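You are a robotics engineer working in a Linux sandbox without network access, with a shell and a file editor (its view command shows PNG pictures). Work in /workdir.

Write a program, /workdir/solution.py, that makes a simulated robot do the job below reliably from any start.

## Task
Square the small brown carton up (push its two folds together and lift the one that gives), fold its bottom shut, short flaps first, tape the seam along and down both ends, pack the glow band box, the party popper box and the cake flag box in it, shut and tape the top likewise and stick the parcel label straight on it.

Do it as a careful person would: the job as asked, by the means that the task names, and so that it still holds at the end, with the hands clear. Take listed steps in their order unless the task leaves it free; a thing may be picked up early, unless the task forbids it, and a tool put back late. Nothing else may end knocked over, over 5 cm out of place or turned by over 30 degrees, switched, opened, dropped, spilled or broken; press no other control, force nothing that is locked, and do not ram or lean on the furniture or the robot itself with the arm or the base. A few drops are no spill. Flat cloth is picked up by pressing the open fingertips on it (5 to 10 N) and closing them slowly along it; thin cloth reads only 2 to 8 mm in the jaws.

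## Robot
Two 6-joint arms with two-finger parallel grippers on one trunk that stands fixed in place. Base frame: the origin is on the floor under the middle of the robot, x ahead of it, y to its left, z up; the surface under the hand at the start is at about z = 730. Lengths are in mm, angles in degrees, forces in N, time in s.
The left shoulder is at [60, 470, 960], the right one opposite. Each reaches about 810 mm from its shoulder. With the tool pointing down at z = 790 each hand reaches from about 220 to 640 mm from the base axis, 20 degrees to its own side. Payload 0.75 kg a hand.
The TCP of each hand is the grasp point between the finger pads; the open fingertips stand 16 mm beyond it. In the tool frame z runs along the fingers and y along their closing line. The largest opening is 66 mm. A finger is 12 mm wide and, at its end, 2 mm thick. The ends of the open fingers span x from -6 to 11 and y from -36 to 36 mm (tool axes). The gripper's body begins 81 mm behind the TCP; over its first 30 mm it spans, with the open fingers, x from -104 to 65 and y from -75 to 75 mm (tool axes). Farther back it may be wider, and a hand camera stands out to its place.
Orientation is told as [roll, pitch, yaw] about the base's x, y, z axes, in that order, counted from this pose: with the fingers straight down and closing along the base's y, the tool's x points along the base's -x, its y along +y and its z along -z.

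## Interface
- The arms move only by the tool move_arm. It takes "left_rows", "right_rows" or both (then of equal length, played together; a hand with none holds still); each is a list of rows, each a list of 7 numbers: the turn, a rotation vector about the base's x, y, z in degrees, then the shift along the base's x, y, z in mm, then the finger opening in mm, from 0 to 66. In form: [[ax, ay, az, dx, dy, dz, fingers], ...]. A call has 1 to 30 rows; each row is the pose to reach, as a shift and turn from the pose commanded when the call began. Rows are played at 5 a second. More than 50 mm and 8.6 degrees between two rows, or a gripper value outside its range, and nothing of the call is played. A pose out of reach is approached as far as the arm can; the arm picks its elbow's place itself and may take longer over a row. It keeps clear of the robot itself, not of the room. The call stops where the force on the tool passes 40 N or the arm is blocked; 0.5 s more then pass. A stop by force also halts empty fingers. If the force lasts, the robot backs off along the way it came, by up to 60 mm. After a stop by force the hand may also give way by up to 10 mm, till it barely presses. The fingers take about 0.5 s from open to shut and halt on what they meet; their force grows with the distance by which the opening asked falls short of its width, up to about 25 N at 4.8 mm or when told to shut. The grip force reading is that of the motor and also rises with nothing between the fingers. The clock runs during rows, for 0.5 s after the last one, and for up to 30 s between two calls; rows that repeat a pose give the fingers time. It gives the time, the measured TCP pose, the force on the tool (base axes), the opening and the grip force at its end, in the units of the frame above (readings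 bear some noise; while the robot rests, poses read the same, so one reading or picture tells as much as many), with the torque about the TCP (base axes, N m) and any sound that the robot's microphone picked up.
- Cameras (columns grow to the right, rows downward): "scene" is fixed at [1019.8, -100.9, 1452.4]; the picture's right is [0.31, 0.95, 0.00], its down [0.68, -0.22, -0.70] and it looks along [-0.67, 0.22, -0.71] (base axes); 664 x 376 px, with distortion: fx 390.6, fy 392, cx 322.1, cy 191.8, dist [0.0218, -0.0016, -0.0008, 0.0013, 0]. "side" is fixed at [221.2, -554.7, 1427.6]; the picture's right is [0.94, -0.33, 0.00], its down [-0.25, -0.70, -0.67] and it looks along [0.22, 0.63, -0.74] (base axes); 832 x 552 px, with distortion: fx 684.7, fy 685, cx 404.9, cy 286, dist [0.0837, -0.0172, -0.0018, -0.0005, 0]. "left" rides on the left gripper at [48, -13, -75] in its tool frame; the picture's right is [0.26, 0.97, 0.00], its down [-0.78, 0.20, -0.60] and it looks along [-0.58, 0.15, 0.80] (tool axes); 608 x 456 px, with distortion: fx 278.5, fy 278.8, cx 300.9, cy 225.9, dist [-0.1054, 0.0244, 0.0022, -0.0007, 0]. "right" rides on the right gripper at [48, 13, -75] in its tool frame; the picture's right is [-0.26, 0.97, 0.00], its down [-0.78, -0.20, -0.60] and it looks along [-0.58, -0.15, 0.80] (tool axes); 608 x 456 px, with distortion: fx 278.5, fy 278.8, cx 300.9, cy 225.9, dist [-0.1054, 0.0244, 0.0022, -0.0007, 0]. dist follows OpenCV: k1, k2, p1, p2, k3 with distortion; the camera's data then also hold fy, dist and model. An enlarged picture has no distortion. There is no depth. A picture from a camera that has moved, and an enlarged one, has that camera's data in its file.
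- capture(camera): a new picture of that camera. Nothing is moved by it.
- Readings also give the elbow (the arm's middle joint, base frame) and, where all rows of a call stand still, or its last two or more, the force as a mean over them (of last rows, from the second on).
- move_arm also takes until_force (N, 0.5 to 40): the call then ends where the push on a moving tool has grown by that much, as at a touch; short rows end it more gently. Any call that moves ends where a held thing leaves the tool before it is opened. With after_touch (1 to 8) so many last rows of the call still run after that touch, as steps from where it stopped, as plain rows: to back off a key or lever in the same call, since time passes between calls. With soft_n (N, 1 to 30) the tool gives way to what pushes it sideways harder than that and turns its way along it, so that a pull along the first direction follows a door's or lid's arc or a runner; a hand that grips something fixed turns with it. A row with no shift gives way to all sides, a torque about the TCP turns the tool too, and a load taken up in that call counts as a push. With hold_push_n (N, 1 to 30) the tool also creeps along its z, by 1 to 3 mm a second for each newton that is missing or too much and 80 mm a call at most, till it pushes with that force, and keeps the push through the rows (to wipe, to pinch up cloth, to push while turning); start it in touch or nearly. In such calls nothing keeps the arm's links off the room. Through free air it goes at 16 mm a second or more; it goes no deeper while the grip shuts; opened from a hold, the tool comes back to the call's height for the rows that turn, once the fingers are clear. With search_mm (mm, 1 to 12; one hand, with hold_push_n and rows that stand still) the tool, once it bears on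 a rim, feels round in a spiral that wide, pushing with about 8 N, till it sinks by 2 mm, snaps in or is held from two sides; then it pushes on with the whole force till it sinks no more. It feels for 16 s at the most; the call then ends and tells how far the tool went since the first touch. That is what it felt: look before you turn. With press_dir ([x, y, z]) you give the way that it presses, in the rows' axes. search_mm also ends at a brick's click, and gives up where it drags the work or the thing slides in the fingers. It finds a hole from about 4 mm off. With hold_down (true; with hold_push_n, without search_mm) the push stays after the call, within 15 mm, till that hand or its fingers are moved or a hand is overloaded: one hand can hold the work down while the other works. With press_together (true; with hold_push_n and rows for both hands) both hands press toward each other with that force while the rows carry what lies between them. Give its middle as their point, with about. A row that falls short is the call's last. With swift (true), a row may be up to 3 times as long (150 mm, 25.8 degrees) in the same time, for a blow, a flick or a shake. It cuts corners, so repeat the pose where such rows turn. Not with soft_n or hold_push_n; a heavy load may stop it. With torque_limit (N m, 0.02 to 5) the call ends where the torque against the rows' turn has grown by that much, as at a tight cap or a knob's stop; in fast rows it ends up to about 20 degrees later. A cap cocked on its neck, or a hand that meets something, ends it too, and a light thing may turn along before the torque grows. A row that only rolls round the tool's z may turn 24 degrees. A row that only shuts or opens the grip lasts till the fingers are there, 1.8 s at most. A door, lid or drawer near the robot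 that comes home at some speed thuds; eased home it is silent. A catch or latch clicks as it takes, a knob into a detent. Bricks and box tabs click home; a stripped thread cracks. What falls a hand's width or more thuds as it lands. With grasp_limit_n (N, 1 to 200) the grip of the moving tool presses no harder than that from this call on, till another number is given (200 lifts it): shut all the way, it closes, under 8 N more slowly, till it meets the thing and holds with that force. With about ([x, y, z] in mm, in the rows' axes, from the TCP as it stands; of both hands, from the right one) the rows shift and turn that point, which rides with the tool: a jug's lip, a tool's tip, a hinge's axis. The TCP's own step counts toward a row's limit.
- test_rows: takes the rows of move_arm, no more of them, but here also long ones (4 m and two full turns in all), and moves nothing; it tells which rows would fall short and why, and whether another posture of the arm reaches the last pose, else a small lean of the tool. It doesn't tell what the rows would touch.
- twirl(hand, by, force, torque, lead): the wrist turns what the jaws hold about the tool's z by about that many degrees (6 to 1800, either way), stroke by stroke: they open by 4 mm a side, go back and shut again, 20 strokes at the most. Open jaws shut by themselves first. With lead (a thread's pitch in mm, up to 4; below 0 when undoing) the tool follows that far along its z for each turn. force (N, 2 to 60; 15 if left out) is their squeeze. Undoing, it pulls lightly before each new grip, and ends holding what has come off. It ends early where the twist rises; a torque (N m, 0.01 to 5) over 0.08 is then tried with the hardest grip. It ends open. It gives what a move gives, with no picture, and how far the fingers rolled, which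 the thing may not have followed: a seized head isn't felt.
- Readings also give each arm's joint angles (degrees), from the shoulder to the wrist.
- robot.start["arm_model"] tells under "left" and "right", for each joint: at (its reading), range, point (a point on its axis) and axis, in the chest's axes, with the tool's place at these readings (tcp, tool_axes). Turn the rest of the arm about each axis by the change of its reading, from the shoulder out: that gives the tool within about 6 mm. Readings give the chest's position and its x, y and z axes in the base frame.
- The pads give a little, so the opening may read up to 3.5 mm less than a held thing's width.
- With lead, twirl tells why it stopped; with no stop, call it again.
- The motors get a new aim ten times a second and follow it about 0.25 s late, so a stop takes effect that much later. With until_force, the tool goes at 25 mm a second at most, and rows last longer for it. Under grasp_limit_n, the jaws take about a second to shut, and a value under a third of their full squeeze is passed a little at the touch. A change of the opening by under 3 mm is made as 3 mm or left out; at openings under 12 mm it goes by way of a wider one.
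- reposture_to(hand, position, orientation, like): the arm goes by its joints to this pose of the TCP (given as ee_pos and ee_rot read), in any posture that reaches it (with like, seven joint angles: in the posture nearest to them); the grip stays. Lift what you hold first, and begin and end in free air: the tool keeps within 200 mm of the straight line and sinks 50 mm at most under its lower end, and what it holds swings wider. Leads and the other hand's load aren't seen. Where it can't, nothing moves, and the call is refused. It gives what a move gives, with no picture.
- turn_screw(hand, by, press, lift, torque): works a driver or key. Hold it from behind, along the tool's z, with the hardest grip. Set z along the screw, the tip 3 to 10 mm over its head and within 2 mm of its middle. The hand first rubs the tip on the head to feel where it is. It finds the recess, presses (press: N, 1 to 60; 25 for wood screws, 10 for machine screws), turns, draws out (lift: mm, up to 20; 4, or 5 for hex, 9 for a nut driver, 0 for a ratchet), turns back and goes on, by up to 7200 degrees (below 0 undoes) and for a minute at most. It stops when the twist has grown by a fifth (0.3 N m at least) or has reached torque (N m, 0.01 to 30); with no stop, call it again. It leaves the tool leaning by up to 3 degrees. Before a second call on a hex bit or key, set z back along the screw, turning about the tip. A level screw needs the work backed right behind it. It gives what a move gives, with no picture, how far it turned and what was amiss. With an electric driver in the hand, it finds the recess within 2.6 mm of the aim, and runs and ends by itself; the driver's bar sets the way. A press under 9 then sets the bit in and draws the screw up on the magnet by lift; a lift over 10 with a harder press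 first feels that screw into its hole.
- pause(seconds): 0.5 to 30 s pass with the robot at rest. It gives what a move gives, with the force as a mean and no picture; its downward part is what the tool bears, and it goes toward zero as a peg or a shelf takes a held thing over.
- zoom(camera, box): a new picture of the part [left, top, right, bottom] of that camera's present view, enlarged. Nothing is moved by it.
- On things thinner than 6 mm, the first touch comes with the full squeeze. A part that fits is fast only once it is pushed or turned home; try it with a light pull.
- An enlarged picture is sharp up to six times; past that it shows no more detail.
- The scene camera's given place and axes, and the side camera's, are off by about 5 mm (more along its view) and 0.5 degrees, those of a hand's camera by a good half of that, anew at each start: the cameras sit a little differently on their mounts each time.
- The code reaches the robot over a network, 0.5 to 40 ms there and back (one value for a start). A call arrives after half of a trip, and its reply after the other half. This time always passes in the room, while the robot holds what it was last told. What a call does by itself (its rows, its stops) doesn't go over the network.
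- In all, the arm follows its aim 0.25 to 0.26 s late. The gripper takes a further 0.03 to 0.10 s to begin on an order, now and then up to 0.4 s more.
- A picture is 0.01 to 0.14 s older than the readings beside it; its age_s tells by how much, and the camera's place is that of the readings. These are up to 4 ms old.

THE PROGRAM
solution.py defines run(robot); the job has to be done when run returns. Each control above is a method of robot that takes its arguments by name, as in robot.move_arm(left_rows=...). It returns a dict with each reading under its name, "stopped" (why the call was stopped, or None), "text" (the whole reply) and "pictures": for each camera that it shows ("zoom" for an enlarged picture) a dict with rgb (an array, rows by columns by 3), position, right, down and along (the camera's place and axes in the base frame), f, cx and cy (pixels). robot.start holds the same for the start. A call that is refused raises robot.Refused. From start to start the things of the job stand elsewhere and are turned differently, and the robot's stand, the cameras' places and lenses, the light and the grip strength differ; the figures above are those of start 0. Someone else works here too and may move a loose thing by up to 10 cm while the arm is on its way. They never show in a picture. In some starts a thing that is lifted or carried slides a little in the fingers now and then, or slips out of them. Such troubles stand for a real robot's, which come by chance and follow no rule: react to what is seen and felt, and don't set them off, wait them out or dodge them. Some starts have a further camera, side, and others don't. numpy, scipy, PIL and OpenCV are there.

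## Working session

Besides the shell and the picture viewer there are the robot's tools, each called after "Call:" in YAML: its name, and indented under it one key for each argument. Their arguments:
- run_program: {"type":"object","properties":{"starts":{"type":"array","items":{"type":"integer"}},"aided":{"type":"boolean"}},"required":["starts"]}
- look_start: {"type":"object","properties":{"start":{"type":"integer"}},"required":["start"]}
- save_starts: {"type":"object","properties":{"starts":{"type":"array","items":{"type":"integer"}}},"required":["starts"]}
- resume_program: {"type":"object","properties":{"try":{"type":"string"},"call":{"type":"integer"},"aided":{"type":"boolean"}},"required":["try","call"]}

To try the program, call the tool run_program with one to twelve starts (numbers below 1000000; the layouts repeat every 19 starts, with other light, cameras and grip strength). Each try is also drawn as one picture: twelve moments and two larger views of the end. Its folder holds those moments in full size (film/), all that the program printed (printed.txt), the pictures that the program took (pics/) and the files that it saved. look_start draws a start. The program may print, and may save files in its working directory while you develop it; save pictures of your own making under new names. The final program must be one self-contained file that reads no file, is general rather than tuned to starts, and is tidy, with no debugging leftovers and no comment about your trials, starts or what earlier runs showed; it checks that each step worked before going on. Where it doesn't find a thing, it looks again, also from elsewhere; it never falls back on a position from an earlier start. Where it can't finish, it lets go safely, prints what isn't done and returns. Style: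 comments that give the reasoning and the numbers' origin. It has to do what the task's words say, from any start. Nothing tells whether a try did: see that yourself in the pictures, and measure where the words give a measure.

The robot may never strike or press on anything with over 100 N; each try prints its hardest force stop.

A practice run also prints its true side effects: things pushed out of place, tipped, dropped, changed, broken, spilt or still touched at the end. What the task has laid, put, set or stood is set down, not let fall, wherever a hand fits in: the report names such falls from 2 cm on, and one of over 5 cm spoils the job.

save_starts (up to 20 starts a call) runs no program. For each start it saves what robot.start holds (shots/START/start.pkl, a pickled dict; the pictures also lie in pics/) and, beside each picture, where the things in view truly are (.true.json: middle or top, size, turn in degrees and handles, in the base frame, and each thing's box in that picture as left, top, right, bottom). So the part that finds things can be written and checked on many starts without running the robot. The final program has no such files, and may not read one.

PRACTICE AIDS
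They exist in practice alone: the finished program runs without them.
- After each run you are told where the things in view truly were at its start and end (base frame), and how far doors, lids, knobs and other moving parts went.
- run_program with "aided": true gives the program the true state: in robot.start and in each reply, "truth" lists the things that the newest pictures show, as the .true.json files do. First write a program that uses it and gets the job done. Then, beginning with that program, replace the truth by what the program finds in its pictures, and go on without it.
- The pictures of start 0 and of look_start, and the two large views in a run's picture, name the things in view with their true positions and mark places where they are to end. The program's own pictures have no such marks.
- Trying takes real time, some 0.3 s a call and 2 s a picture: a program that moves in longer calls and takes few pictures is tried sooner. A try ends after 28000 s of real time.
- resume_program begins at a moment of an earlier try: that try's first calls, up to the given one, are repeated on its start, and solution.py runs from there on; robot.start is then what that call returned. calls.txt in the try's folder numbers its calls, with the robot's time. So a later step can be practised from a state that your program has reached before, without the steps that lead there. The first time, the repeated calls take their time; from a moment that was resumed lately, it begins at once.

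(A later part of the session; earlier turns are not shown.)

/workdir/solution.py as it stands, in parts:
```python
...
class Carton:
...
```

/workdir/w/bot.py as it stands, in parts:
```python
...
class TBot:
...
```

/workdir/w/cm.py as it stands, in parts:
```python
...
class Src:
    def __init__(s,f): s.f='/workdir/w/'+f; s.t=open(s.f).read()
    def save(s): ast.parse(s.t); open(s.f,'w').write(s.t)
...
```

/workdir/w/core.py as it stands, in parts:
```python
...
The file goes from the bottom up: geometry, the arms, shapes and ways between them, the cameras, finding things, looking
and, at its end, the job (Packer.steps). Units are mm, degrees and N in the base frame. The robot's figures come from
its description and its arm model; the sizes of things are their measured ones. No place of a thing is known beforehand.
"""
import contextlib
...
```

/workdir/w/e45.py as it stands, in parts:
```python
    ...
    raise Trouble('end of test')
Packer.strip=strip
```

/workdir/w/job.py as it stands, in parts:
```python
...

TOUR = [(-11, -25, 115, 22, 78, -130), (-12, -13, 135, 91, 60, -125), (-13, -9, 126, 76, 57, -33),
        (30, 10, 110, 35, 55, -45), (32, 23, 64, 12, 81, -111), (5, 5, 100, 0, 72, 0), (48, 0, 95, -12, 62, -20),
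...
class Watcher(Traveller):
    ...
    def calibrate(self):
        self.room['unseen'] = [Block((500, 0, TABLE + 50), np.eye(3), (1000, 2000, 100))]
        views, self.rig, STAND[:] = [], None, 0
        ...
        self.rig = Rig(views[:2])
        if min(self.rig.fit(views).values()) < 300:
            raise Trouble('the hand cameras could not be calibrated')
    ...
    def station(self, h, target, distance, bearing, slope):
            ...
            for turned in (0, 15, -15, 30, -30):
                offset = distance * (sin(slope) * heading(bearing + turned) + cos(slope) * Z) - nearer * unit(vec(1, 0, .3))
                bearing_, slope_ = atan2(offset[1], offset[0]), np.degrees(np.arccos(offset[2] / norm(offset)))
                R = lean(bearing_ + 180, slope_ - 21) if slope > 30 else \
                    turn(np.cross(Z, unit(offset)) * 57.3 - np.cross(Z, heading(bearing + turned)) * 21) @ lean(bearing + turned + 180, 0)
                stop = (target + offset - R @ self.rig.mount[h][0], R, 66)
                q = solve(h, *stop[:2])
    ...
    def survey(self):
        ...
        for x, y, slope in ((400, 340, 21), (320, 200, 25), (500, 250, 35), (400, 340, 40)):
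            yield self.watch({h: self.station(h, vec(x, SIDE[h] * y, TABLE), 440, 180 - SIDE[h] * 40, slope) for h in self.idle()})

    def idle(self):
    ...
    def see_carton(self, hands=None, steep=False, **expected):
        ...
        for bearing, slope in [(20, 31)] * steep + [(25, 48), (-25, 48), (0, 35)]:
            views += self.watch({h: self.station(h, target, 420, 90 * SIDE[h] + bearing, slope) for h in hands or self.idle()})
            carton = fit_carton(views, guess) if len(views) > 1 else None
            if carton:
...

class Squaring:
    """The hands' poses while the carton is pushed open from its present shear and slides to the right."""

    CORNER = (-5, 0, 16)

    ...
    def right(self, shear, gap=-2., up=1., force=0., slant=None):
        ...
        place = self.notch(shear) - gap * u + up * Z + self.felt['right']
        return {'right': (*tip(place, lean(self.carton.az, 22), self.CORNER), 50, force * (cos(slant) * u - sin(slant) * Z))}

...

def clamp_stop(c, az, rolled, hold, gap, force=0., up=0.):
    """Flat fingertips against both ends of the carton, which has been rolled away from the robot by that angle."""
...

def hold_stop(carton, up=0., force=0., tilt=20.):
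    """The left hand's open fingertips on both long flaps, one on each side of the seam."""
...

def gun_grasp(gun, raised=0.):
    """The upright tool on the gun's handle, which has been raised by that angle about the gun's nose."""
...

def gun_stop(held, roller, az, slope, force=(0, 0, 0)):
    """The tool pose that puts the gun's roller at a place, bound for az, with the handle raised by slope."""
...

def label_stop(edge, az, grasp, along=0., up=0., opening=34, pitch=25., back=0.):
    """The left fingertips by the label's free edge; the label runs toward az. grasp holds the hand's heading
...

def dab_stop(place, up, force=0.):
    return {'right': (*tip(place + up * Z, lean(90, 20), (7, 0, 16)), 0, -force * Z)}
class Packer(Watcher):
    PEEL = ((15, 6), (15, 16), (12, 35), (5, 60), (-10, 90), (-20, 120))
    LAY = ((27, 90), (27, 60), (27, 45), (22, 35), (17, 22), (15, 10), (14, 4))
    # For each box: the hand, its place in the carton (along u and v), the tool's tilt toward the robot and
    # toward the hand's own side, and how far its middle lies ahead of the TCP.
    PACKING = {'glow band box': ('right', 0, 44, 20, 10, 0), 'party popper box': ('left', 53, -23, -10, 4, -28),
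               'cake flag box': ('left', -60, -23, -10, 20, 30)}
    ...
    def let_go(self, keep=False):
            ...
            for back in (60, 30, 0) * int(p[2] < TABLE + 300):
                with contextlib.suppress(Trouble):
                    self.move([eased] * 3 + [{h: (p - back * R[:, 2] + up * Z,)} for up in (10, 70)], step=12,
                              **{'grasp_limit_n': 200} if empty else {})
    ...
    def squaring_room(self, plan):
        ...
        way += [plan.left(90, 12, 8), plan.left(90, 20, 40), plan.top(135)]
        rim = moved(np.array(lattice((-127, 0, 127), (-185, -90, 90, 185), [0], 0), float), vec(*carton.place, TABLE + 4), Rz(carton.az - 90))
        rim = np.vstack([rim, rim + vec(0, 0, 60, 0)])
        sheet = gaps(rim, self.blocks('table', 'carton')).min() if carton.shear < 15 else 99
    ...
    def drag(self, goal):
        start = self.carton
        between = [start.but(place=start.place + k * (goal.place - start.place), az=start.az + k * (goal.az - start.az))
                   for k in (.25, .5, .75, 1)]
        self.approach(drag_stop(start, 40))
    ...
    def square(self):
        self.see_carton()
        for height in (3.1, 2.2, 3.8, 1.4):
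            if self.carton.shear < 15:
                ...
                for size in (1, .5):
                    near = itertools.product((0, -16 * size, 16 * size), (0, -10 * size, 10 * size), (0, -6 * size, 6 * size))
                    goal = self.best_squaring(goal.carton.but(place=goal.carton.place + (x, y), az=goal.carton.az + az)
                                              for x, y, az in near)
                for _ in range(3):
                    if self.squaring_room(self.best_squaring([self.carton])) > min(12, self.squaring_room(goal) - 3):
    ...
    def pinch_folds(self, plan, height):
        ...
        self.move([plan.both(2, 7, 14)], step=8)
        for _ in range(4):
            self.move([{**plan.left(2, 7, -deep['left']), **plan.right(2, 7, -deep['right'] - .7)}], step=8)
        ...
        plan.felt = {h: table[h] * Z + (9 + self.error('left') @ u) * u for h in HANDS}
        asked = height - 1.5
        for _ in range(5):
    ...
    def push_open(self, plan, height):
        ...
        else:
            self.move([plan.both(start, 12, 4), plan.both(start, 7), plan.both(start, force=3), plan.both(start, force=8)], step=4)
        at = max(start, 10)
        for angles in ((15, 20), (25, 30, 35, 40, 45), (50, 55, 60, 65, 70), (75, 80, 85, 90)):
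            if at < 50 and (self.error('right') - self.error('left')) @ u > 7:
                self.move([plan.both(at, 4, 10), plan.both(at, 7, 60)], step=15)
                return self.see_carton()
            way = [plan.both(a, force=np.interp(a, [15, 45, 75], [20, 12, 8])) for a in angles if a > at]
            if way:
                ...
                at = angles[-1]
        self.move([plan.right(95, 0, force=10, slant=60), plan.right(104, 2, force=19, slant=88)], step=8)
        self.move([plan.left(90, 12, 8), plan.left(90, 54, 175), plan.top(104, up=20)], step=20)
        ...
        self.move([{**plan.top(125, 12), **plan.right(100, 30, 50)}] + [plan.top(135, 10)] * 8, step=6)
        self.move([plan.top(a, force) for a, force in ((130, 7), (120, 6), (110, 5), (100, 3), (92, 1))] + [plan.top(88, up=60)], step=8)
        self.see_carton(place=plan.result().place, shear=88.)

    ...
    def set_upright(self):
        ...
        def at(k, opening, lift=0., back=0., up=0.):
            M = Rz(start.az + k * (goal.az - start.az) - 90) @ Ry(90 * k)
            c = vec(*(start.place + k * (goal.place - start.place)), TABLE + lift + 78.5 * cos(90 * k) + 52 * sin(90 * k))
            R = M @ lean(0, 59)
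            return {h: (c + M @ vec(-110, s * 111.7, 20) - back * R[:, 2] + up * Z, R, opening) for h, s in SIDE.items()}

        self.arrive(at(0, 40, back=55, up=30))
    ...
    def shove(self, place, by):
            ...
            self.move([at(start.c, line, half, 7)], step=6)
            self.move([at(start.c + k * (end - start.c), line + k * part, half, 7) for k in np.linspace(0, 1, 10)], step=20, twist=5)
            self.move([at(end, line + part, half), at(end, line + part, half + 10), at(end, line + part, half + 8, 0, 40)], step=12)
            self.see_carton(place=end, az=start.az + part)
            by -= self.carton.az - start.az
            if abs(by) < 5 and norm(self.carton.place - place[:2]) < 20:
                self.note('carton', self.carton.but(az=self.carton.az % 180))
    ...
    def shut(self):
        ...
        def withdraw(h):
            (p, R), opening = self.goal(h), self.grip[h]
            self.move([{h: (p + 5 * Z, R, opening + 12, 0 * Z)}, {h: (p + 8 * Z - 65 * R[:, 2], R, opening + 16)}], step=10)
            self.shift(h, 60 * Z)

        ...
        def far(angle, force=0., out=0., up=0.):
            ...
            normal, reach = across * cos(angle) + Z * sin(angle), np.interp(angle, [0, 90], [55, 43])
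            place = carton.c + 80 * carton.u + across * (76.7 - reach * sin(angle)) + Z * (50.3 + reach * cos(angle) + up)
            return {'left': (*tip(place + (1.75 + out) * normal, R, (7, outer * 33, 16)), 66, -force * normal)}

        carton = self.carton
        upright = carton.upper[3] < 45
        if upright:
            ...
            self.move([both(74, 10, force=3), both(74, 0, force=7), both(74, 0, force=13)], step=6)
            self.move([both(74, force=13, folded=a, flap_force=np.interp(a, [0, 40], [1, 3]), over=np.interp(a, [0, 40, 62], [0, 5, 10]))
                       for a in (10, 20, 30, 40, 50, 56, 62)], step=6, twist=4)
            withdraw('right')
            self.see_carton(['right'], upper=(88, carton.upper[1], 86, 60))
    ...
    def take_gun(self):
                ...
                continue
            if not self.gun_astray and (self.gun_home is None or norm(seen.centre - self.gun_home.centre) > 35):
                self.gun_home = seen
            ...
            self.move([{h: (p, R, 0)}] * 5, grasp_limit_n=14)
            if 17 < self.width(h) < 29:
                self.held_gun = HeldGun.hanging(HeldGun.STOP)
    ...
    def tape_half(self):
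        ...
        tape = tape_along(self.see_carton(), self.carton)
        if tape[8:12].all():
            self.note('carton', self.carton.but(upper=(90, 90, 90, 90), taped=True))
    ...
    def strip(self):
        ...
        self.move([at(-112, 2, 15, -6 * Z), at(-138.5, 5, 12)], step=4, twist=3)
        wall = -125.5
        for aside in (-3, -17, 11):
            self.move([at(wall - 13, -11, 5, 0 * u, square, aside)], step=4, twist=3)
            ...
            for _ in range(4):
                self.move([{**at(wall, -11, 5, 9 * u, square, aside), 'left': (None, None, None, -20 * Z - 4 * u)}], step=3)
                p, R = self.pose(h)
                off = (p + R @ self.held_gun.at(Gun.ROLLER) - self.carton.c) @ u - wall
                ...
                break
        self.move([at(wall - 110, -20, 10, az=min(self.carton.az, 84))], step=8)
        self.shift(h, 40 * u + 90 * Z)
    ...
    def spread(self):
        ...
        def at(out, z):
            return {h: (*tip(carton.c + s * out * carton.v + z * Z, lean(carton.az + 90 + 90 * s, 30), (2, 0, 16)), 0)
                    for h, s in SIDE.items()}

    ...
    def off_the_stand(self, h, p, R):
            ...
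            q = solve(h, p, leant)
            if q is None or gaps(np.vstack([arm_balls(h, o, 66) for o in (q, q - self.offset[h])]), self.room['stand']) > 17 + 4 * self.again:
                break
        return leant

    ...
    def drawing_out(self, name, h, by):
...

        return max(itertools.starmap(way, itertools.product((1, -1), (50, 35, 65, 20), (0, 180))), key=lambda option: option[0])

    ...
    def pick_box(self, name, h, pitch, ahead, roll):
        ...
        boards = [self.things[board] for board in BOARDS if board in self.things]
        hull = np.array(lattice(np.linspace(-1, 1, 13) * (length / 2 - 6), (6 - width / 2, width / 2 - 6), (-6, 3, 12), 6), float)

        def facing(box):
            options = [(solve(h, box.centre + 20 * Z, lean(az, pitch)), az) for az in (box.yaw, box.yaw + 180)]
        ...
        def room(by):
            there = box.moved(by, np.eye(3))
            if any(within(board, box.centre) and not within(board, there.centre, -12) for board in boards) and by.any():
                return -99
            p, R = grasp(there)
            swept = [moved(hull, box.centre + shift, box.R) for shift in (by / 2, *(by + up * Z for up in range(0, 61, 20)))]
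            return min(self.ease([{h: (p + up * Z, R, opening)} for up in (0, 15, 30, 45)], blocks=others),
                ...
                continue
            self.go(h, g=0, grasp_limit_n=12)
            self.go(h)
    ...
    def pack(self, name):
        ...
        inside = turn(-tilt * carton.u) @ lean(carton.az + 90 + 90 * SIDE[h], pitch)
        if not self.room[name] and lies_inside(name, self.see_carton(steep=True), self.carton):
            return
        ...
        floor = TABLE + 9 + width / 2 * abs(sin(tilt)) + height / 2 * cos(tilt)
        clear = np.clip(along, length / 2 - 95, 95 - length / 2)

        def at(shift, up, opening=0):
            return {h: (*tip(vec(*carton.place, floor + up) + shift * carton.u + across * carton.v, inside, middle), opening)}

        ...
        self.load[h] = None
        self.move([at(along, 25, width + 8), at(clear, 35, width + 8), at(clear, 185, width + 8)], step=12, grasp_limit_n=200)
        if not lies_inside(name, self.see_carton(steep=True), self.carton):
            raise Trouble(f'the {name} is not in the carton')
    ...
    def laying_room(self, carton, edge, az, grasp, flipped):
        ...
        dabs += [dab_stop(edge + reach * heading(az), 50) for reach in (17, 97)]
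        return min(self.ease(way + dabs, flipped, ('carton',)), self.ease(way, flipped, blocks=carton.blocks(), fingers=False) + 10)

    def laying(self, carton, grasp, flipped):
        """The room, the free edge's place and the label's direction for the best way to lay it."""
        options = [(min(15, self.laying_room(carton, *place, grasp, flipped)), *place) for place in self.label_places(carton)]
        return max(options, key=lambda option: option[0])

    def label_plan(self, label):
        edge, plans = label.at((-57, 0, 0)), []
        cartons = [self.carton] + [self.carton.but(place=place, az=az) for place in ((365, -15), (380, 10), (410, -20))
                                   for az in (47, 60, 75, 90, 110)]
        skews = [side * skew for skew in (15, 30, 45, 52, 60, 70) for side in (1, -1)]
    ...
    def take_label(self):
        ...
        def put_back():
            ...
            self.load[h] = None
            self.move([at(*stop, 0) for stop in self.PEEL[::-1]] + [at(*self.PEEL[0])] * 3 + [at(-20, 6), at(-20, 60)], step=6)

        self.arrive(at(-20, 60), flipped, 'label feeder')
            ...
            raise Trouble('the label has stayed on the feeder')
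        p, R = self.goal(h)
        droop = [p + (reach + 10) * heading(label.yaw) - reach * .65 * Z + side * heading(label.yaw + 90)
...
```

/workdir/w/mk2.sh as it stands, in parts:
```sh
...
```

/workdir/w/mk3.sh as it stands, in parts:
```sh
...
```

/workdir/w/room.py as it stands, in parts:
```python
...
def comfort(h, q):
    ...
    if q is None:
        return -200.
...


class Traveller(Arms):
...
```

```bash
cd /workdir; cat > w/cm2.py <<'EOF'
import sys; sys.path.insert(0,'/workdir/w')
from cm import Src
s=Src('job.py')
# ---- looking
s.note("TOUR = [",'''Postures for the calibration, taken by both arms. Each joint goes through much of its range, so that its offset shows, and the hands stay high and look over the table from all sides.''')
s.doc('Watcher','''Arms that look at things with their hand cameras. `things` holds each thing as it was last seen, and `maybe` the states in which the carton may be left if a move is broken off.''')
s.doc('Watcher.calibrate','Measure the arms\' errors, and find the things of the job in the same pictures or else in further ones.')
s.note("self.room['unseen'] = [",'Till it is known what is on the table, the arms stay over it by more than the feeder\'s height.')
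s.note("if min(self.rig.fit(views)",'Twelve errors a hand, and six for each picture, need some hundreds of sightings.')
s.doc('Watcher.note','Remember where a thing is, also as an obstacle.')
s.doc('Watcher.station','''A pose whose camera sees the target from that bearing and that far off the vertical. The picture is clear of the fingers 21 degrees off the tool's axis. What is out of reach is looked at from nearer to the robot.''')
s.sub("""                offset = distance * (sin(slope) * heading(bearing + turned) + cos(slope) * Z) - nearer * unit(vec(1, 0, .3))
                bearing_, slope_ = atan2(offset[1], offset[0]), np.degrees(np.arccos(offset[2] / norm(offset)))
                R = lean(bearing_ + 180, slope_ - 21) if slope > 30 else \\
                    turn(np.cross(Z, unit(offset)) * 57.3 - np.cross(Z, heading(bearing + turned)) * 21) @ lean(bearing + turned + 180, 0)
""","""                side = heading(bearing + turned)
                offset = distance * (sin(slope) * side + cos(slope) * Z) - nearer * unit(vec(1, 0, .3))
                if slope > 30:
                    R = lean(atan2(offset[1], offset[0]) + 180, np.degrees(np.arccos(unit(offset)[2])) - 21)
                else:  # From nearly overhead, the bearing is kept so that the hand needn't spin round.
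                    R = turn(np.cross(Z, np.degrees(unit(offset)) - 21 * side)) @ lean(bearing + turned + 180, 0)
""")
s.doc('Watcher.watch','Pictures from these stations. A picture is older than its readings, so the arms rest for a row first.')
s.sub("""            yield self.watch({h: self.station(h, vec(x, SIDE[h] * y, TABLE), 440, 180 - SIDE[h] * 40, slope) for h in self.idle()})""","""            yield self.watch({h: self.station(h, vec(x, SIDE[h] * y, TABLE), 440, 180 - SIDE[h] * 40, slope)
                              for h in self.idle()})""")
s.doc('Watcher.see_carton','''Look at the carton from both ends, from 420 away so that all of it shows, and from more places if it isn't as expected. A steep view shows its inside. Returns the pictures.''')
s.sub("""            views += self.watch({h: self.station(h, target, 420, 90 * SIDE[h] + bearing, slope) for h in hands or self.idle()})""","""            views += self.watch({h: self.station(h, target, 420, 90 * SIDE[h] + bearing, slope)
                                 for h in hands or self.idle()})""")
s.doc('Watcher.see','''Look at a thing from close above, then from two other places. Failing that, the whole table is searched unless a hand is busy; what turns up there is only noted, to be looked at closely by the next try.''')
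s.doc('Watcher.arrive','Approach a stop, and make sure that no one has moved the thing while the arms were on their way.')

# ---- stops
s.doc('Squaring','''The hands' poses while the flat carton is pushed open from its present shear.

The left fold stays on the table, with the lower long wall (220). The right fold gives: it rises on the short wall (150), with a corner of the right fingertips in the groove between its two layers of card. Meanwhile the whole carton is let slide to the right, which keeps the hands apart and in reach. `felt` is what touch has added to sight.

Of a pose, gap is its distance from the fold (below 0 it presses), and up its height over the usual one.''')
s.note("CORNER = (",'The corner of a fingertip that meets the fold.')
s.doc('Squaring.notch','The right fold.')
s.doc('Squaring.left','The left fingertips as a stop on the table. The hand leans back as the wall before it rises.')
s.doc('Squaring.right','The right fingertips push along the short wall at first, and ever more from above as it comes upright.')
s.sub("""        return {'right': (*tip(place, lean(self.carton.az, 22), self.CORNER), 50, force * (cos(slant) * u - sin(slant) * Z))}""","""        push = force * (cos(slant) * u - sin(slant) * Z)
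        return {'right': (*tip(place, lean(self.carton.az, 22), self.CORNER), 50, push)}""")
s.doc('clamp_stop','''Flat fingertips against both ends of the carton (227.5 long outside), which has been rolled away from the robot by that angle. hold is where they bear on the end walls. The hands start 45 degrees back, to share out the quarter turn.''')
s.doc('hold_stop','''The left hand's open fingertips on both long flaps, one on each side of the seam. They stand 80 from the middle, which leaves the right half of the seam to the gun.''')
s.doc('gun_grasp','''The upright tool on the gun's handle, which has been raised by that angle about the gun's nose. 206 from the nose the fingers clear the roll, and the tail is still long enough to meet the gripper.''')
s.doc('gun_stop','''The tool pose that puts the gun's roller at a place, bound for az, with the handle raised by slope. The force is wanted at the roller; the gun's weight of 3.5 N comes on top.''')
s.doc('label_stop','''The left fingertips by the label's free edge; the label runs toward az. grasp holds the hand's heading from that direction and its roll. The pads pitch about the label's cross axis only, as its edge can't twist.''')
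s.doc('dab_stop','The shut right fingertips over a place on the label.')

# ---- the job
s.doc('Packer','The job. `again` counts the tries at the present step, and `put_back` tells how to set a load down.')
s.note("PEEL = (",'''The pinch's way along and over the label's free edge. Peeling, it takes 15 of the edge and goes up and back, so that the label comes off bit by bit. Laying, it comes down till the drooping far end sticks, and follows the label as that flattens.''')
s.sub("""    # For each box: the hand, its place in the carton (along u and v), the tool's tilt toward the robot and
    # toward the hand's own side, and how far its middle lies ahead of the TCP.
""","")
s.note("PACKING = {",'''For each box: the hand, its place in the carton (along u and v), the tool's tilt toward the robot and toward the hand's own side, and how far its middle lies ahead of the TCP. The long box lies along the far wall and the others end to end before it. Tilt and grip keep the gripper's body off the standing flaps.''')
s.doc('Packer.steps','''One hand has to hold the flaps down while the other tapes, so each seam is taped in two overlapping halves, from the middle down an end, with the carton turned round in between.''')
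s.doc('Packer.attempt','Try a step up to four times, each new try beginning with free hands and a look at the carton.')
s.doc('Packer.let_go','''Ease all pushes, draw low hands back along their fingers and up, and put loads back unless they are to be kept. Where a hand can't go back 60, less will do.''')

s.doc('Packer.squaring_room','The least room for the hands while squaring and then lifting the carton, and for its flaps (253 x 372).')
s.sub("""        rim = moved(np.array(lattice((-127, 0, 127), (-185, -90, 90, 185), [0], 0), float), vec(*carton.place, TABLE + 4), Rz(carton.az - 90))
""","""        rim = np.array(lattice((-127, 0, 127), (-185, -90, 90, 185), [0], 0), float)
        rim = moved(rim, vec(*carton.place, TABLE + 4), Rz(carton.az - 90))
""")
s.doc('Packer.best_squaring','The plan with the most room, up to 20; after that, the one that begins nearest and ends in the middle.')
s.doc('Packer.drag','''Slide the flat carton under the fingertips of both hands. Told to go 6 too deep, the soft arms press with a few newtons; what they trail behind is made up at the end.''')
s.sub("""        between = [start.but(place=start.place + k * (goal.place - start.place), az=start.az + k * (goal.az - start.az))
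""","""        between = [start.but(place=start.place + k * (goal.place - start.place), az=start.az + k * (goal.az - start.az))
""")
s.doc('Packer.square','Drag the flat carton to where there is room, if need be, and push it open.')
s.note("for height in (3.1",'The fold is two layers of 3.5, so its groove lies about 3 over the table; further tries aim beside that.')
s.sub("""                    near = itertools.product((0, -16 * size, 16 * size), (0, -10 * size, 10 * size), (0, -6 * size, 6 * size))
""","""                    near = itertools.product(*((0, -by * size, by * size) for by in (16, 10, 6)))
""")
s.sub("""                    goal = self.best_squaring(goal.carton.but(place=goal.carton.place + (x, y), az=goal.carton.az + az)
""","""                    goal = self.best_squaring(goal.carton.but(place=goal.carton.place + (x, y), az=goal.carton.az + az)
""")
s.doc('Packer.pinch_folds','''Take the flat carton by its folds and start the right one upward. The groove has to be met within a millimetre, which sight can't give, so table and folds are felt first.''')
s.note("for _ in range(4):",'Beside the folds, go down till both hands are held up by more than their free error: that is the table.',nth=0)
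s.note("asked = height - 1.5",'Pushing, the right fingertips ride up or down. Touch the fold anew till they stay at the height wanted.')
s.doc('Packer.push_open','Push the folds together till the carton is square, and bend it on so that it springs back to square.')
s.sub("""            self.move([plan.both(start, 12, 4), plan.both(start, 7), plan.both(start, force=3), plan.both(start, force=8)], step=4)""","""            self.move([plan.both(start, 12, 4), plan.both(start, 7), plan.both(start, force=3),
                       plan.both(start, force=8)], step=4)""")
s.note("if at < 50 and",'Hands that are held 7 wider apart than planned mean that the fold isn\'t rising. Don\'t crush it.')
s.note("way = [plan.both(a, force",'The creases need less push as the wall\'s lever grows.')
s.note("self.move([plan.right(95, 0",'''The right hand holds the carton just past square while the left one moves onto the upper wall. That presses it on to 135 degrees, which takes the set out of the creases, and lets it come back slowly.''')
s.sub("""        self.move([plan.top(a, force) for a, force in ((130, 7), (120, 6), (110, 5), (100, 3), (92, 1))] + [plan.top(88, up=60)], step=8)""","""        self.move([plan.top(a, force) for a, force in ((130, 7), (120, 6), (110, 5), (100, 3), (92, 1))]
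                  + [plan.top(88, up=60)], step=8)""")

s.doc('Packer.roll','''Lift the carton between flat fingertips, roll it a quarter turn away from the robot, and set it down. At that height of its middle, its flaps swing clear of the table. 16 N hold it without denting it.''')
s.note("for _ in range(3):",'Take up the slack till the hands just touch the walls, so that the squeeze is the one that is meant.',nth=1)
s.doc('Packer.stand_up','The flaps that face the robot come up; they are the bottom.')
s.doc('Packer.turn_over','Two quarter turns. The first sets the carton far out, so that its open end, facing the robot, is in reach.')
s.doc('Packer.set_upright','Pinch both short top flaps and turn them up, with the carton\'s lowest edge 18 over the table.')
s.sub("""            c = vec(*(start.place + k * (goal.place - start.place)), TABLE + lift + 78.5 * cos(90 * k) + 52 * sin(90 * k))
""","""            height = lift + 78.5 * cos(90 * k) + 52 * sin(90 * k)
            c = vec(*(start.place + k * (goal.place - start.place)), TABLE + height)
""")
s.sub("""            return {h: (c + M @ vec(-110, s * 111.7, 20) - back * R[:, 2] + up * Z, R, opening) for h, s in SIDE.items()}""","""            return {h: (c + M @ vec(-110, s * 111.7, 20) - back * R[:, 2] + up * Z, R, opening)
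                    for h, s in SIDE.items()}""")
s.doc('Packer.shove','''Slide and turn the shut carton between the pads of two fingers. Both hands reach it only while the line between them lies within 45 degrees of the robot's y, so they go by its ends and its sides in turn.''')
s.sub("""            self.move([at(start.c + k * (end - start.c), line + k * part, half, 7) for k in np.linspace(0, 1, 10)], step=20, twist=5)
            self.move([at(end, line + part, half), at(end, line + part, half + 10), at(end, line + part, half + 8, 0, 40)], step=12)
""","""            self.move([at(start.c + k * (end - start.c), line + k * part, half, 7) for k in np.linspace(0, 1, 10)],
                      step=20, twist=5)
            self.move([at(end, line + part, half), at(end, line + part, half + 10),
                       at(end, line + part, half + 8, 0, 40)], step=12)
""")
s.doc('Packer.turn_round','Half a turn, to az = 84: turned by that little from the robot\'s y, the gun\'s stroke is easiest to reach.')

s.doc('Packer.fold_short','''Fold both short flaps in, each with one finger. Folded to 135 degrees they spring back to about 62, low enough for the long flaps to come over them. With the boxes inside, they go less deep.''')
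s.doc('Packer.fold_short.at','The fingertips on flaps at that angle, at `reach` from their hinges.')
s.doc('Packer.shut','''Fold the long flaps over the short ones; the left hand stays on them, since they would spring open.

Both hands reach in over the ends, astride the near flap. The inner fingers press the short flaps flat while the hands turn and close, so that the outer fingers fold the near flap over them. The right hand then takes that flap over, and the left one folds the far flap and comes to rest on both.''')
s.doc('Packer.shut.edge','''A hand whose inner finger lies with its flank on a short flap's edge, `inward` from the near hinge. Its outer finger has folded the near flap so far, and closes on it by `over`.''')
s.doc('Packer.shut.near','The shut right fingertips on the near flap at that angle.')
s.doc('Packer.shut.far','The outer left finger on the far flap at that angle.')
s.sub("""            self.move([{h: (p + 5 * Z, R, opening + 12, 0 * Z)}, {h: (p + 8 * Z - 65 * R[:, 2], R, opening + 16)}], step=10)""","""            self.move([{h: (p + 5 * Z, R, opening + 12, 0 * Z)}, {h: (p + 8 * Z - 65 * R[:, 2], R, opening + 16)}],
                      step=10)""")
s.sub("""            place = carton.c + 80 * carton.u + across * (76.7 - reach * sin(angle)) + Z * (50.3 + reach * cos(angle) + up)
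""","""            place = carton.c + 80 * carton.u + across * (76.7 - reach * sin(angle)) \\
                + Z * (50.3 + reach * cos(angle) + up)
""")
s.sub("""            self.move([both(74, force=13, folded=a, flap_force=np.interp(a, [0, 40], [1, 3]), over=np.interp(a, [0, 40, 62], [0, 5, 10]))
""","""            self.move([both(74, force=13, folded=a, flap_force=np.interp(a, [0, 40], [1, 3]),
                            over=np.interp(a, [0, 40, 62], [0, 5, 10]))
""")
s.note("upright = carton.upper[3] < 45",'A near flap that has been folded before already leans over the short ones.')

s.doc('Packer.take_gun','''Take the gun by its handle. Held softly, with 14 N, it pivots between the pads as the hand lifts the handle about the nose; once it lies against its stop, the grip is made firm. So the roller's place in the hand is known.''')
s.note("if not self.gun_astray and",'Its home is where it was found, or where someone else has put it since; not where it was dropped.')
s.note("if 17 < self.width(h) < 29:",'The handle is 22 wide, and the pads give by up to 3.5.')
s.doc('Packer.put_gun','Set the gun down nose first, as it was lifted. It has to end well within the 50 mm and 30 degrees allowed.')
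s.doc('Packer.tape_half','Tape the right half of the seam and that end wall, while the left hand holds the flaps down with 20 N.')
s.note("if tape[8:12].all():",'Places 7 to 11 lie on the right half of the top, and 12 and 13 on the end wall below it.')
s.doc('Packer.aim_gun','Bring the gun over the carton and see how it sits in the hand. False if it has swung off its stop.')
s.doc('Packer.strip','''Lay one strip and tear it off; True if tape was heard to unroll both on the top and on the wall.

It begins 15 beyond the middle, so that the halves overlap. The roller touches at up = 12; it is sent deeper, because the gun gives between the pads.''')
s.note("wall = -125.5",'The roller\'s axis when it touches the end wall: half the carton\'s length and its own radius.')
s.note("for aside in (-3",'Tape that doesn\'t catch on the wall is tried again a little to either side.')
s.note("self.move([{**at(wall, -11, 5, 9 * u",'Feel for the wall. The left hand leans against the roller\'s push, so that the carton stays.')
s.sub("""                self.move([{**at(wall, -11, 5, 9 * u, square, aside), 'left': (None, None, None, -20 * Z - 4 * u)}], step=3)""","""                self.move([{**at(wall, -11, 5, 9 * u, square, aside), 'left': (None, None, None, -20 * Z - 4 * u)}],
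                          step=3)""")
s.note("self.move([at(wall - 110",'Drawn away from the wall, the tape is cut by the gun.')

s.doc('Packer.spread','Bend the long top flaps outward; the carton has stood on them, and the hands need the whole mouth.')
s.sub("""            return {h: (*tip(carton.c + s * out * carton.v + z * Z, lean(carton.az + 90 + 90 * s, 30), (2, 0, 16)), 0)
""","""            return {h: (*tip(carton.c + s * out * carton.v + z * Z, lean(carton.az + 90 + 90 * s, 30), (2, 0, 16)), 0)
""")
s.sub("""            if q is None or gaps(np.vstack([arm_balls(h, o, 66) for o in (q, q - self.offset[h])]), self.room['stand']) > 17 + 4 * self.again:
                break
""","""            if q is None:
                break
            true_and_read = np.vstack([arm_balls(h, posture, 66) for posture in (q, q - self.offset[h])])
            if gaps(true_and_read, self.room['stand']) > 17 + 4 * self.again:
                break
""")
s.doc('Packer.sink','Lower the tool to a place in short stages. False if it stays 4.5 too high: a finger has landed on something.')
s.doc('Packer.draw_out','Slide a box along such a way, with its end lifted by 2 so that it doesn\'t drag the loose board along.')
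s.doc('Packer.pick_box','''Take a box across its width, first drawing it clear if it lies under the label or against a neighbour. roll is the last joint's angle in the carton. Returns the place of the box's middle in the tool's axes.''')
s.sub("""        hull = np.array(lattice(np.linspace(-1, 1, 13) * (length / 2 - 6), (6 - width / 2, width / 2 - 6), (-6, 3, 12), 6), float)
""","""        hull = np.array(lattice(np.linspace(-1, 1, 13) * (length / 2 - 6), (6 - width / 2, width / 2 - 6),
                                (-6, 3, 12), 6), float)
""")
s.doc('Packer.pick_box.facing','Of the two ways round, the one from which the wrist turns least on its way to the carton.')
s.doc('Packer.pick_box.room','The room for grasp and lift once the box has been shifted by so much, less a price for the shift.')
s.sub("""            if any(within(board, box.centre) and not within(board, there.centre, -12) for board in boards) and by.any():""","""            if by.any() and any(within(b, box.centre) and not within(b, there.centre, -12) for b in boards):""")
s.sub("""            swept = [moved(hull, box.centre + shift, box.R) for shift in (by / 2, *(by + up * Z for up in range(0, 61, 20)))]""","""            shifts = [by / 2] + [by + up * Z for up in range(0, 61, 20)]
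            swept = [moved(hull, box.centre + shift, box.R) for shift in shifts]""")
s.sub("""        return max(itertools.starmap(way, itertools.product((1, -1), (50, 35, 65, 20), (0, 180))), key=lambda option: option[0])""","""        options = itertools.starmap(way, itertools.product((1, -1), (50, 35, 65, 20), (0, 180)))
        return max(options, key=lambda option: option[0])""")
s.note("self.go(h, g=0, grasp_limit_n=12)",'Half the full squeeze holds so light a box and leaves it whole.')
s.doc('Packer.pack','Set a box down on the carton\'s floor, which is two layers of card thick, and see that it lies there.')
s.note("if not self.room[name] and lies_inside",'After a trouble, the box may be in the carton already, and its neighbours may have been pushed.')
s.note("clear = np.clip(along",'Through the mouth it keeps 15 off the short flaps, and only below them goes to its place.')
s.sub("""            return {h: (*tip(vec(*carton.place, floor + up) + shift * carton.u + across * carton.v, inside, middle), opening)}""","""            place = vec(*carton.place, floor + up) + shift * carton.u + across * carton.v
            return {h: (*tip(place, inside, middle), opening)}""")
s.sub("""        self.move([at(along, 25, width + 8), at(clear, 35, width + 8), at(clear, 185, width + 8)], step=12, grasp_limit_n=200)""","""        self.move([at(along, 25, width + 8), at(clear, 35, width + 8), at(clear, 185, width + 8)],
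                  step=12, grasp_limit_n=200)""")

s.doc('Packer.label_places','''The free edge's place and the label's direction for a label lengthwise on either long flap, as the instruction card shows it. 32 beside the seam, its 76 of width leave a rim of 8.''')
s.doc('Packer.laying_room','The least room for the left hand laying the label there, and the right hand pressing it on.')
s.sub("""        return min(self.ease(way + dabs, flipped, ('carton',)), self.ease(way, flipped, blocks=carton.blocks(), fingers=False) + 10)""","""        return min(self.ease(way + dabs, flipped, ('carton',)),
                   self.ease(way, flipped, blocks=carton.blocks(), fingers=False) + 10)""")
s.sub("""        options = [(min(15, self.laying_room(carton, *place, grasp, flipped)), *place) for place in self.label_places(carton)]""","""        options = [(min(15, self.laying_room(carton, *place, grasp, flipped)), *place)
                   for place in self.label_places(carton)]""")
s.doc('Packer.label_plan','''A grasp, the wrist's bend and a place for the carton with which the hand can both peel the label and lay it straight, as it can't be taken anew. The squarer the grasp and the less the carton has to turn, the better.''')
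s.sub("""        cartons = [self.carton] + [self.carton.but(place=place, az=az) for place in ((365, -15), (380, 10), (410, -20))
""","""        cartons = [self.carton] + [self.carton.but(place=place, az=az) for place in ((365, -15), (380, 10), (410, -20))
""")
s.doc('Packer.take_label','Pinch the label\'s free edge by its faces and peel it off the feeder.')
s.sub("""            self.move([at(*stop, 0) for stop in self.PEEL[::-1]] + [at(*self.PEEL[0])] * 3 + [at(-20, 6), at(-20, 60)], step=6)""","""            self.move([at(*stop, 0) for stop in self.PEEL[::-1]] + [at(*self.PEEL[0])] * 3
                      + [at(-20, 6), at(-20, 60)], step=6)""")
s.note("p, R = self.goal(h)",'The label droops from the pinch, and its glue must touch nothing on the way.',nth=-1)
s.doc('Packer.stick_label','''Lay the label and press it on with 8 N. The right hand presses its far end and middle before the left one lets go, so that it stays on the carton and not on the fingers. A label that lies there already is only pressed.''')
s.doc('run','Do the job; where a step can\'t be done, let go and say what is left.')
s.sub("""            with contextlib.suppress(Trouble):
                packer.let_go()""","""            with contextlib.suppress(Exception):
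                packer.let_go()""")
s.save()
EOF
python3 w/cm2.py && awk 'length>120{print FILENAME": "FNR": "$0}' w/core.py w/room.py w/eye.py w/find.py w/job.py; cat > w/same.py <<'EOF'
import ast,sys,difflib
def code(files):
    t=ast.parse(''.join(open(f).read() for f in files))
    for n in ast.walk(t):
        if isinstance(n,(ast.Module,ast.FunctionDef,ast.ClassDef)) and ast.get_docstring(n) is not None: n.body=n.body[1:]
    return ast.unparse(t).split('\n')
a=code([sys.argv[1]]); b=code([f'/workdir/w/{f}.py' for f in('core','room','eye','find','job')])
for l in difflib.unified_diff(a,b,lineterm='',n=0):
    if l[:2] not in('@@','--','++'): print(l[0],l[1:].strip()[:135])
EOF
python3 w/same.py w/bak/solution_099.py
```

```text
w/core.py: 346:                 arguments[h + '_rows'] = [np.r_[rotvec(R @ R0.T), p - p0, np.clip(g, 0, 66)].tolist() for p, R, g in poses]
w/eye.py: 57:                 cv2.circle(self.free, np.int32(pixel), int(self.focal[0] * radius * norm(local) / local[2] ** 2) + 1, 0, -1)
w/job.py: 245:     return {'left': (*tip(carton.c + 80 * carton.u + (52 + up) * Z, lean(carton.az + 180, tilt), (7, 0, 16)), 66, -force * Z)}
w/job.py: 385:         self.move([{h: (self.goal(h)[0] - behind[h],) for h in HANDS}, drag_stop(goal, 4), drag_stop(goal, 50)], step=12)
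w/job.py: 432:         self.move([{**plan.left(a, -2, -1, force, 6), **plan.right(a, -2, asked, 20)} for a, force in ((4, 12), (10, 14))], step=4)
- import numpy as np, cv2
+ import cv2
+ import numpy as np
+ from scipy import sparse
+ from scipy.sparse.csgraph import connected_components
+ from scipy.spatial.distance import cdist
- from scipy.optimize import least_squares
- from scipy import sparse
- from scipy.spatial.distance import cdist
- from scipy.sparse.csgraph import connected_components
+ UPPER, KINK, FORE, HAND = (np.hypot(60, 300), atan2(60, 300), 300.0, 199.7)
- UPPER, KINK, FORE, HAND = (np.hypot(60, 300), atan2(60, 300), 300.0, 199.7)
- return -200.0 if q is None else min(3 * (margin(q) - 5), 585 - norm(links(h, q)[1] - shoulder(h)), 2 * (abs(q[4]) - 8))
+ if q is None:
+ return -200.0
+ return min(3 * (margin(q) - 5), 585 - norm(links(h, q)[1] - shoulder(h)), 2 * (abs(q[4]) - 8))
- if name in HANDS:
- for outline in FINGERS:
- cv2.fillPoly(self.free, [np.int32([(x if name == 'left' else 604 - x, y) for x, y in outline])], 0)
- self.free[148:, -5:] = 0
+ for finger in FINGERS:
+ cv2.fillPoly(self.free, [np.int32([(x if name == 'left' else 604 - x, y) for x, y in finger])], 0)
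+ self.free[148:, -5:] = 0
- def rays(self, pixels):
- flat = self.flatten(pixels)
- return np.concatenate([flat, np.ones_like(flat[..., :1])], -1) @ self.R.T
- 
- 
- def on_level(self, pixels, z):
- rays = self.rays(pixels)
- return self.p + rays * ((z - self.p[2]) / rays[..., 2:])
- A, B, miss = (blocks(by_camera, shot, count), blocks(by_point, point, len(points)), (miss * weight).ravel())
+ A, B = (block_rows(by_camera, shot, count), block_rows(by_point, point, len(points)))
+ miss = (miss * weight).ravel()
- loose, both = (blocks(np.linalg.inv(own), np.arange(len(points)), len(points)), A.T @ B)
+ loose, both = (block_rows(np.linalg.inv(own), np.arange(len(points)), len(points)), A.T @ B)
- def blocks(values, columns, count):
+ def block_rows(values, columns, count):
- marks.append(np.c_[block.centre + a * block.half[j] + b * block.half[k] + along, np.tile(np.r_[block.R[:, i], a, b], (count, 1))])
+ places = block.centre + a * block.half[j] + b * block.half[k] + along
+ marks.append(np.c_[places, np.tile(np.r_[block.R[:, i], a, b], (count, 1))])
- CARD, ONE_WAY = (('card',), ('tape gun', 'label feeder'))
+ CARD = ('card',)
+ ONE_WAY = ('tape gun', 'label feeder')
- return [(COLOURS[name][0], thing), ('white', thing.part((0, 0, thing.half[2]), (66, 2 * thing.half[1] - 12, 0)))]
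+ sticker = thing.part((0, 0, thing.half[2]), (66, 2 * thing.half[1] - 12, 0))
+ return [(COLOURS[name][0], thing), ('white', sticker)]
- seen = (sample(view.free, pixels) > 0) * np.clip(3 * (view.p[2] - level) / np.linalg.norm(points - view.p, axis=2) - 1, 0, 1)
+ steep = np.clip(3 * (view.p[2] - level) / np.linalg.norm(points - view.p, axis=2) - 1, 0, 1)
+ seen = (sample(view.free, pixels) > 0) * steep
- return best_of(name, near, (slide(near, COLOURS[name], guess, 30, 14) for guess in guesses), least) if near else None
+ return best_of(name, near, (slide(near, COLOURS[name], g, 30, 14) for g in guesses), least) if near else None
- far = refined(search(views, name, np.linalg.norm((CELLS - guess.centre)[..., :2], axis=2) < 170 + guess.half[0], boards))
+ around = np.linalg.norm((CELLS - guess.centre)[..., :2], axis=2) < 170 + guess.half[0]
+ far = refined(search(views, name, around, boards))
- return carton.but(shear=shear, place=carton.place + carton.lying * 75 * (cos(shear) - cos(carton.shear)) * carton.u[:2])
+ shift = carton.lying * 75 * (cos(shear) - cos(carton.shear))
+ return carton.but(shear=shear, place=carton.place + shift * carton.u[:2])
- return best_of('carton', views, itertools.chain([near], (refine_carton(views, guess.but(shear=a), 120, 24) for a in shears)), 0.33)
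+ far = (refine_carton(views, guess.but(shear=a), 120, 24) for a in shears)
+ return best_of('carton', views, itertools.chain([near], far), 0.33)
- offset = distance * (sin(slope) * heading(bearing + turned) + cos(slope) * Z) - nearer * unit(vec(1, 0, 0.3))
- bearing_, slope_ = (atan2(offset[1], offset[0]), np.degrees(np.arccos(offset[2] / norm(offset))))
- R = lean(bearing_ + 180, slope_ - 21) if slope > 30 else turn(np.cross(Z, unit(offset)) * 57.3 - np.cross(Z, heading(bearing + turned))
+ side = heading(bearing + turned)
+ offset = distance * (sin(slope) * side + cos(slope) * Z) - nearer * unit(vec(1, 0, 0.3))
+ if slope > 30:
+ R = lean(atan2(offset[1], offset[0]) + 180, np.degrees(np.arccos(unit(offset)[2])) - 21)
+ else:
+ R = turn(np.cross(Z, np.degrees(unit(offset)) - 21 * side)) @ lean(bearing + turned + 180, 0)
- return {'right': (*tip(place, lean(self.carton.az, 22), self.CORNER), 50, force * (cos(slant) * u - sin(slant) * Z))}
+ push = force * (cos(slant) * u - sin(slant) * Z)
+ return {'right': (*tip(place, lean(self.carton.az, 22), self.CORNER), 50, push)}
- rim = moved(np.array(lattice((-127, 0, 127), (-185, -90, 90, 185), [0], 0), float), vec(*carton.place, TABLE + 4), Rz(carton.az - 90))
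+ rim = np.array(lattice((-127, 0, 127), (-185, -90, 90, 185), [0], 0), float)
+ rim = moved(rim, vec(*carton.place, TABLE + 4), Rz(carton.az - 90))
- near = itertools.product((0, -16 * size, 16 * size), (0, -10 * size, 10 * size), (0, -6 * size, 6 * size))
+ near = itertools.product(*((0, -by * size, by * size) for by in (16, 10, 6)))
- c = vec(*start.place + k * (goal.place - start.place), TABLE + lift + 78.5 * cos(90 * k) + 52 * sin(90 * k))
+ height = lift + 78.5 * cos(90 * k) + 52 * sin(90 * k)
+ c = vec(*start.place + k * (goal.place - start.place), TABLE + height)
- if q is None or gaps(np.vstack([arm_balls(h, o, 66) for o in (q, q - self.offset[h])]), self.room['stand']) > 17 + 4 * self.again:
+ if q is None:
+ break
+ true_and_read = np.vstack([arm_balls(h, posture, 66) for posture in (q, q - self.offset[h])])
+ if gaps(true_and_read, self.room['stand']) > 17 + 4 * self.again:
- return max(itertools.starmap(way, itertools.product((1, -1), (50, 35, 65, 20), (0, 180))), key=lambda option: option[0])
+ options = itertools.starmap(way, itertools.product((1, -1), (50, 35, 65, 20), (0, 180)))
+ return max(options, key=lambda option: option[0])
- if any((within(board, box.centre) and (not within(board, there.centre, -12)) for board in boards)) and by.any():
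+ if by.any() and any((within(b, box.centre) and (not within(b, there.centre, -12)) for b in boards)):
- swept = [moved(hull, box.centre + shift, box.R) for shift in (by / 2, *(by + up * Z for up in range(0, 61, 20)))]
+ shifts = [by / 2] + [by + up * Z for up in range(0, 61, 20)]
+ swept = [moved(hull, box.centre + shift, box.R) for shift in shifts]
- return {h: (*tip(vec(*carton.place, floor + up) + shift * carton.u + across * carton.v, inside, middle), opening)}
+ place = vec(*carton.place, floor + up) + shift * carton.u + across * carton.v
+ return {h: (*tip(place, inside, middle), opening)}
- with contextlib.suppress(Trouble):
+ with contextlib.suppress(Exception):
```

```bash
cd /workdir; python3 - <<'EOF'
import sys; sys.path.insert(0,'/workdir/w')
from cm import Src
s=Src('core.py')
s.sub("""np.clip(g, 0, 66)].tolist() for p, R, g in poses]""","""np.clip(g, 0, 66)].tolist()
                                          for p, R, g in poses]""")
s.sub("""its description and its arm model; the sizes of things are their measured ones. No place of a thing is known beforehand.
""","""its description and its arm model. The sizes of things are their measured ones; where they lie is always found by sight.
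""")
s.save()
s=Src('eye.py')
s.sub("""                cv2.circle(self.free, np.int32(pixel), int(self.focal[0] * radius * norm(local) / local[2] ** 2) + 1, 0, -1)""","""                size = int(self.focal[0] * radius * norm(local) / local[2] ** 2) + 1
                cv2.circle(self.free, np.int32(pixel), size, 0, -1)""")
s.save()
s=Src('job.py')
s.sub("""    return {'left': (*tip(carton.c + 80 * carton.u + (52 + up) * Z, lean(carton.az + 180, tilt), (7, 0, 16)), 66, -force * Z)}""","""    place = carton.c + 80 * carton.u + (52 + up) * Z
    return {'left': (*tip(place, lean(carton.az + 180, tilt), (7, 0, 16)), 66, -force * Z)}""")
s.sub("""drag_stop(goal, 4), drag_stop(goal, 50)], step=12)""","""drag_stop(goal, 4), drag_stop(goal, 50)],
                  step=12)""")
s.sub("""**plan.right(a, -2, asked, 20)} for a, force in ((4, 12), (10, 14))], step=4)""","""**plan.right(a, -2, asked, 20)}
                   for a, force in ((4, 12), (10, 14))], step=4)""")
s.save()
EOF
w/mk3.sh; awk 'length>120' solution.py; wc solution.py; cp solution.py w/bak/solution_tidy.py
cat > w/hook1.py <<'EOF'
def _awkward(self,name,other):
    h,along,across,tilt,pitch,ahead=self.PACKING[name]; rng=np.random.default_rng(int(abs(self.robot.start['left_ee_pos'][0])*10))
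    self.note('carton',Carton((360,0),85.,lower=90.,upper=(0,-8,0,-8))); c=self.carton
    box=self.see(name,h,90*SIDE[h]); side=np.sign((self.things[other].centre-box.centre)@box.R[:,1])
    by=box.R@vec(rng.uniform(-12,12),side*(rng.uniform(30,46) if h=='left' else rng.uniform(15,28)),0)
    free,stops=self.drawing_out(name,h,by); log('   awkward',F(by@box.R),'room',round(free))
    if free>-2: self.draw_out(name,h,stops); self.note(name,box.moved(by,np.eye(3)))
    self.pick_box(name,h,pitch,ahead,solve(h,c.c+along*c.u+100*Z,turn(-tilt*c.u)@lean(c.az+90+90*SIDE[h],pitch))[5]); log('   picked',self.width(h)); self.put_back[h]()
_do=Packer.draw_out
def _draw(self,name,h,stops):
    log('   draw',F((stops[3][h][0]-stops[2][h][0])@self.things[name].R),'tilt',round(np.degrees(np.arccos(-stops[0][h][1][2,2]))),'room',round(self.ease(stops,without=(name,*BOARDS)))); _do(self,name,h,stops)
Packer.draw_out=_draw
Packer.steps=lambda self:[('look',self.calibrate),('popper',lambda:_awkward(self,'party popper box','label feeder')),('glow',lambda:_awkward(self,'glow band box','tape gun'))]
Packer.see_carton=lambda self,*a,**k:[]
EOF
w/mk2.sh "$(cat w/hook1.py)"
```

```text
  2423  17193 126251 solution.py
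```

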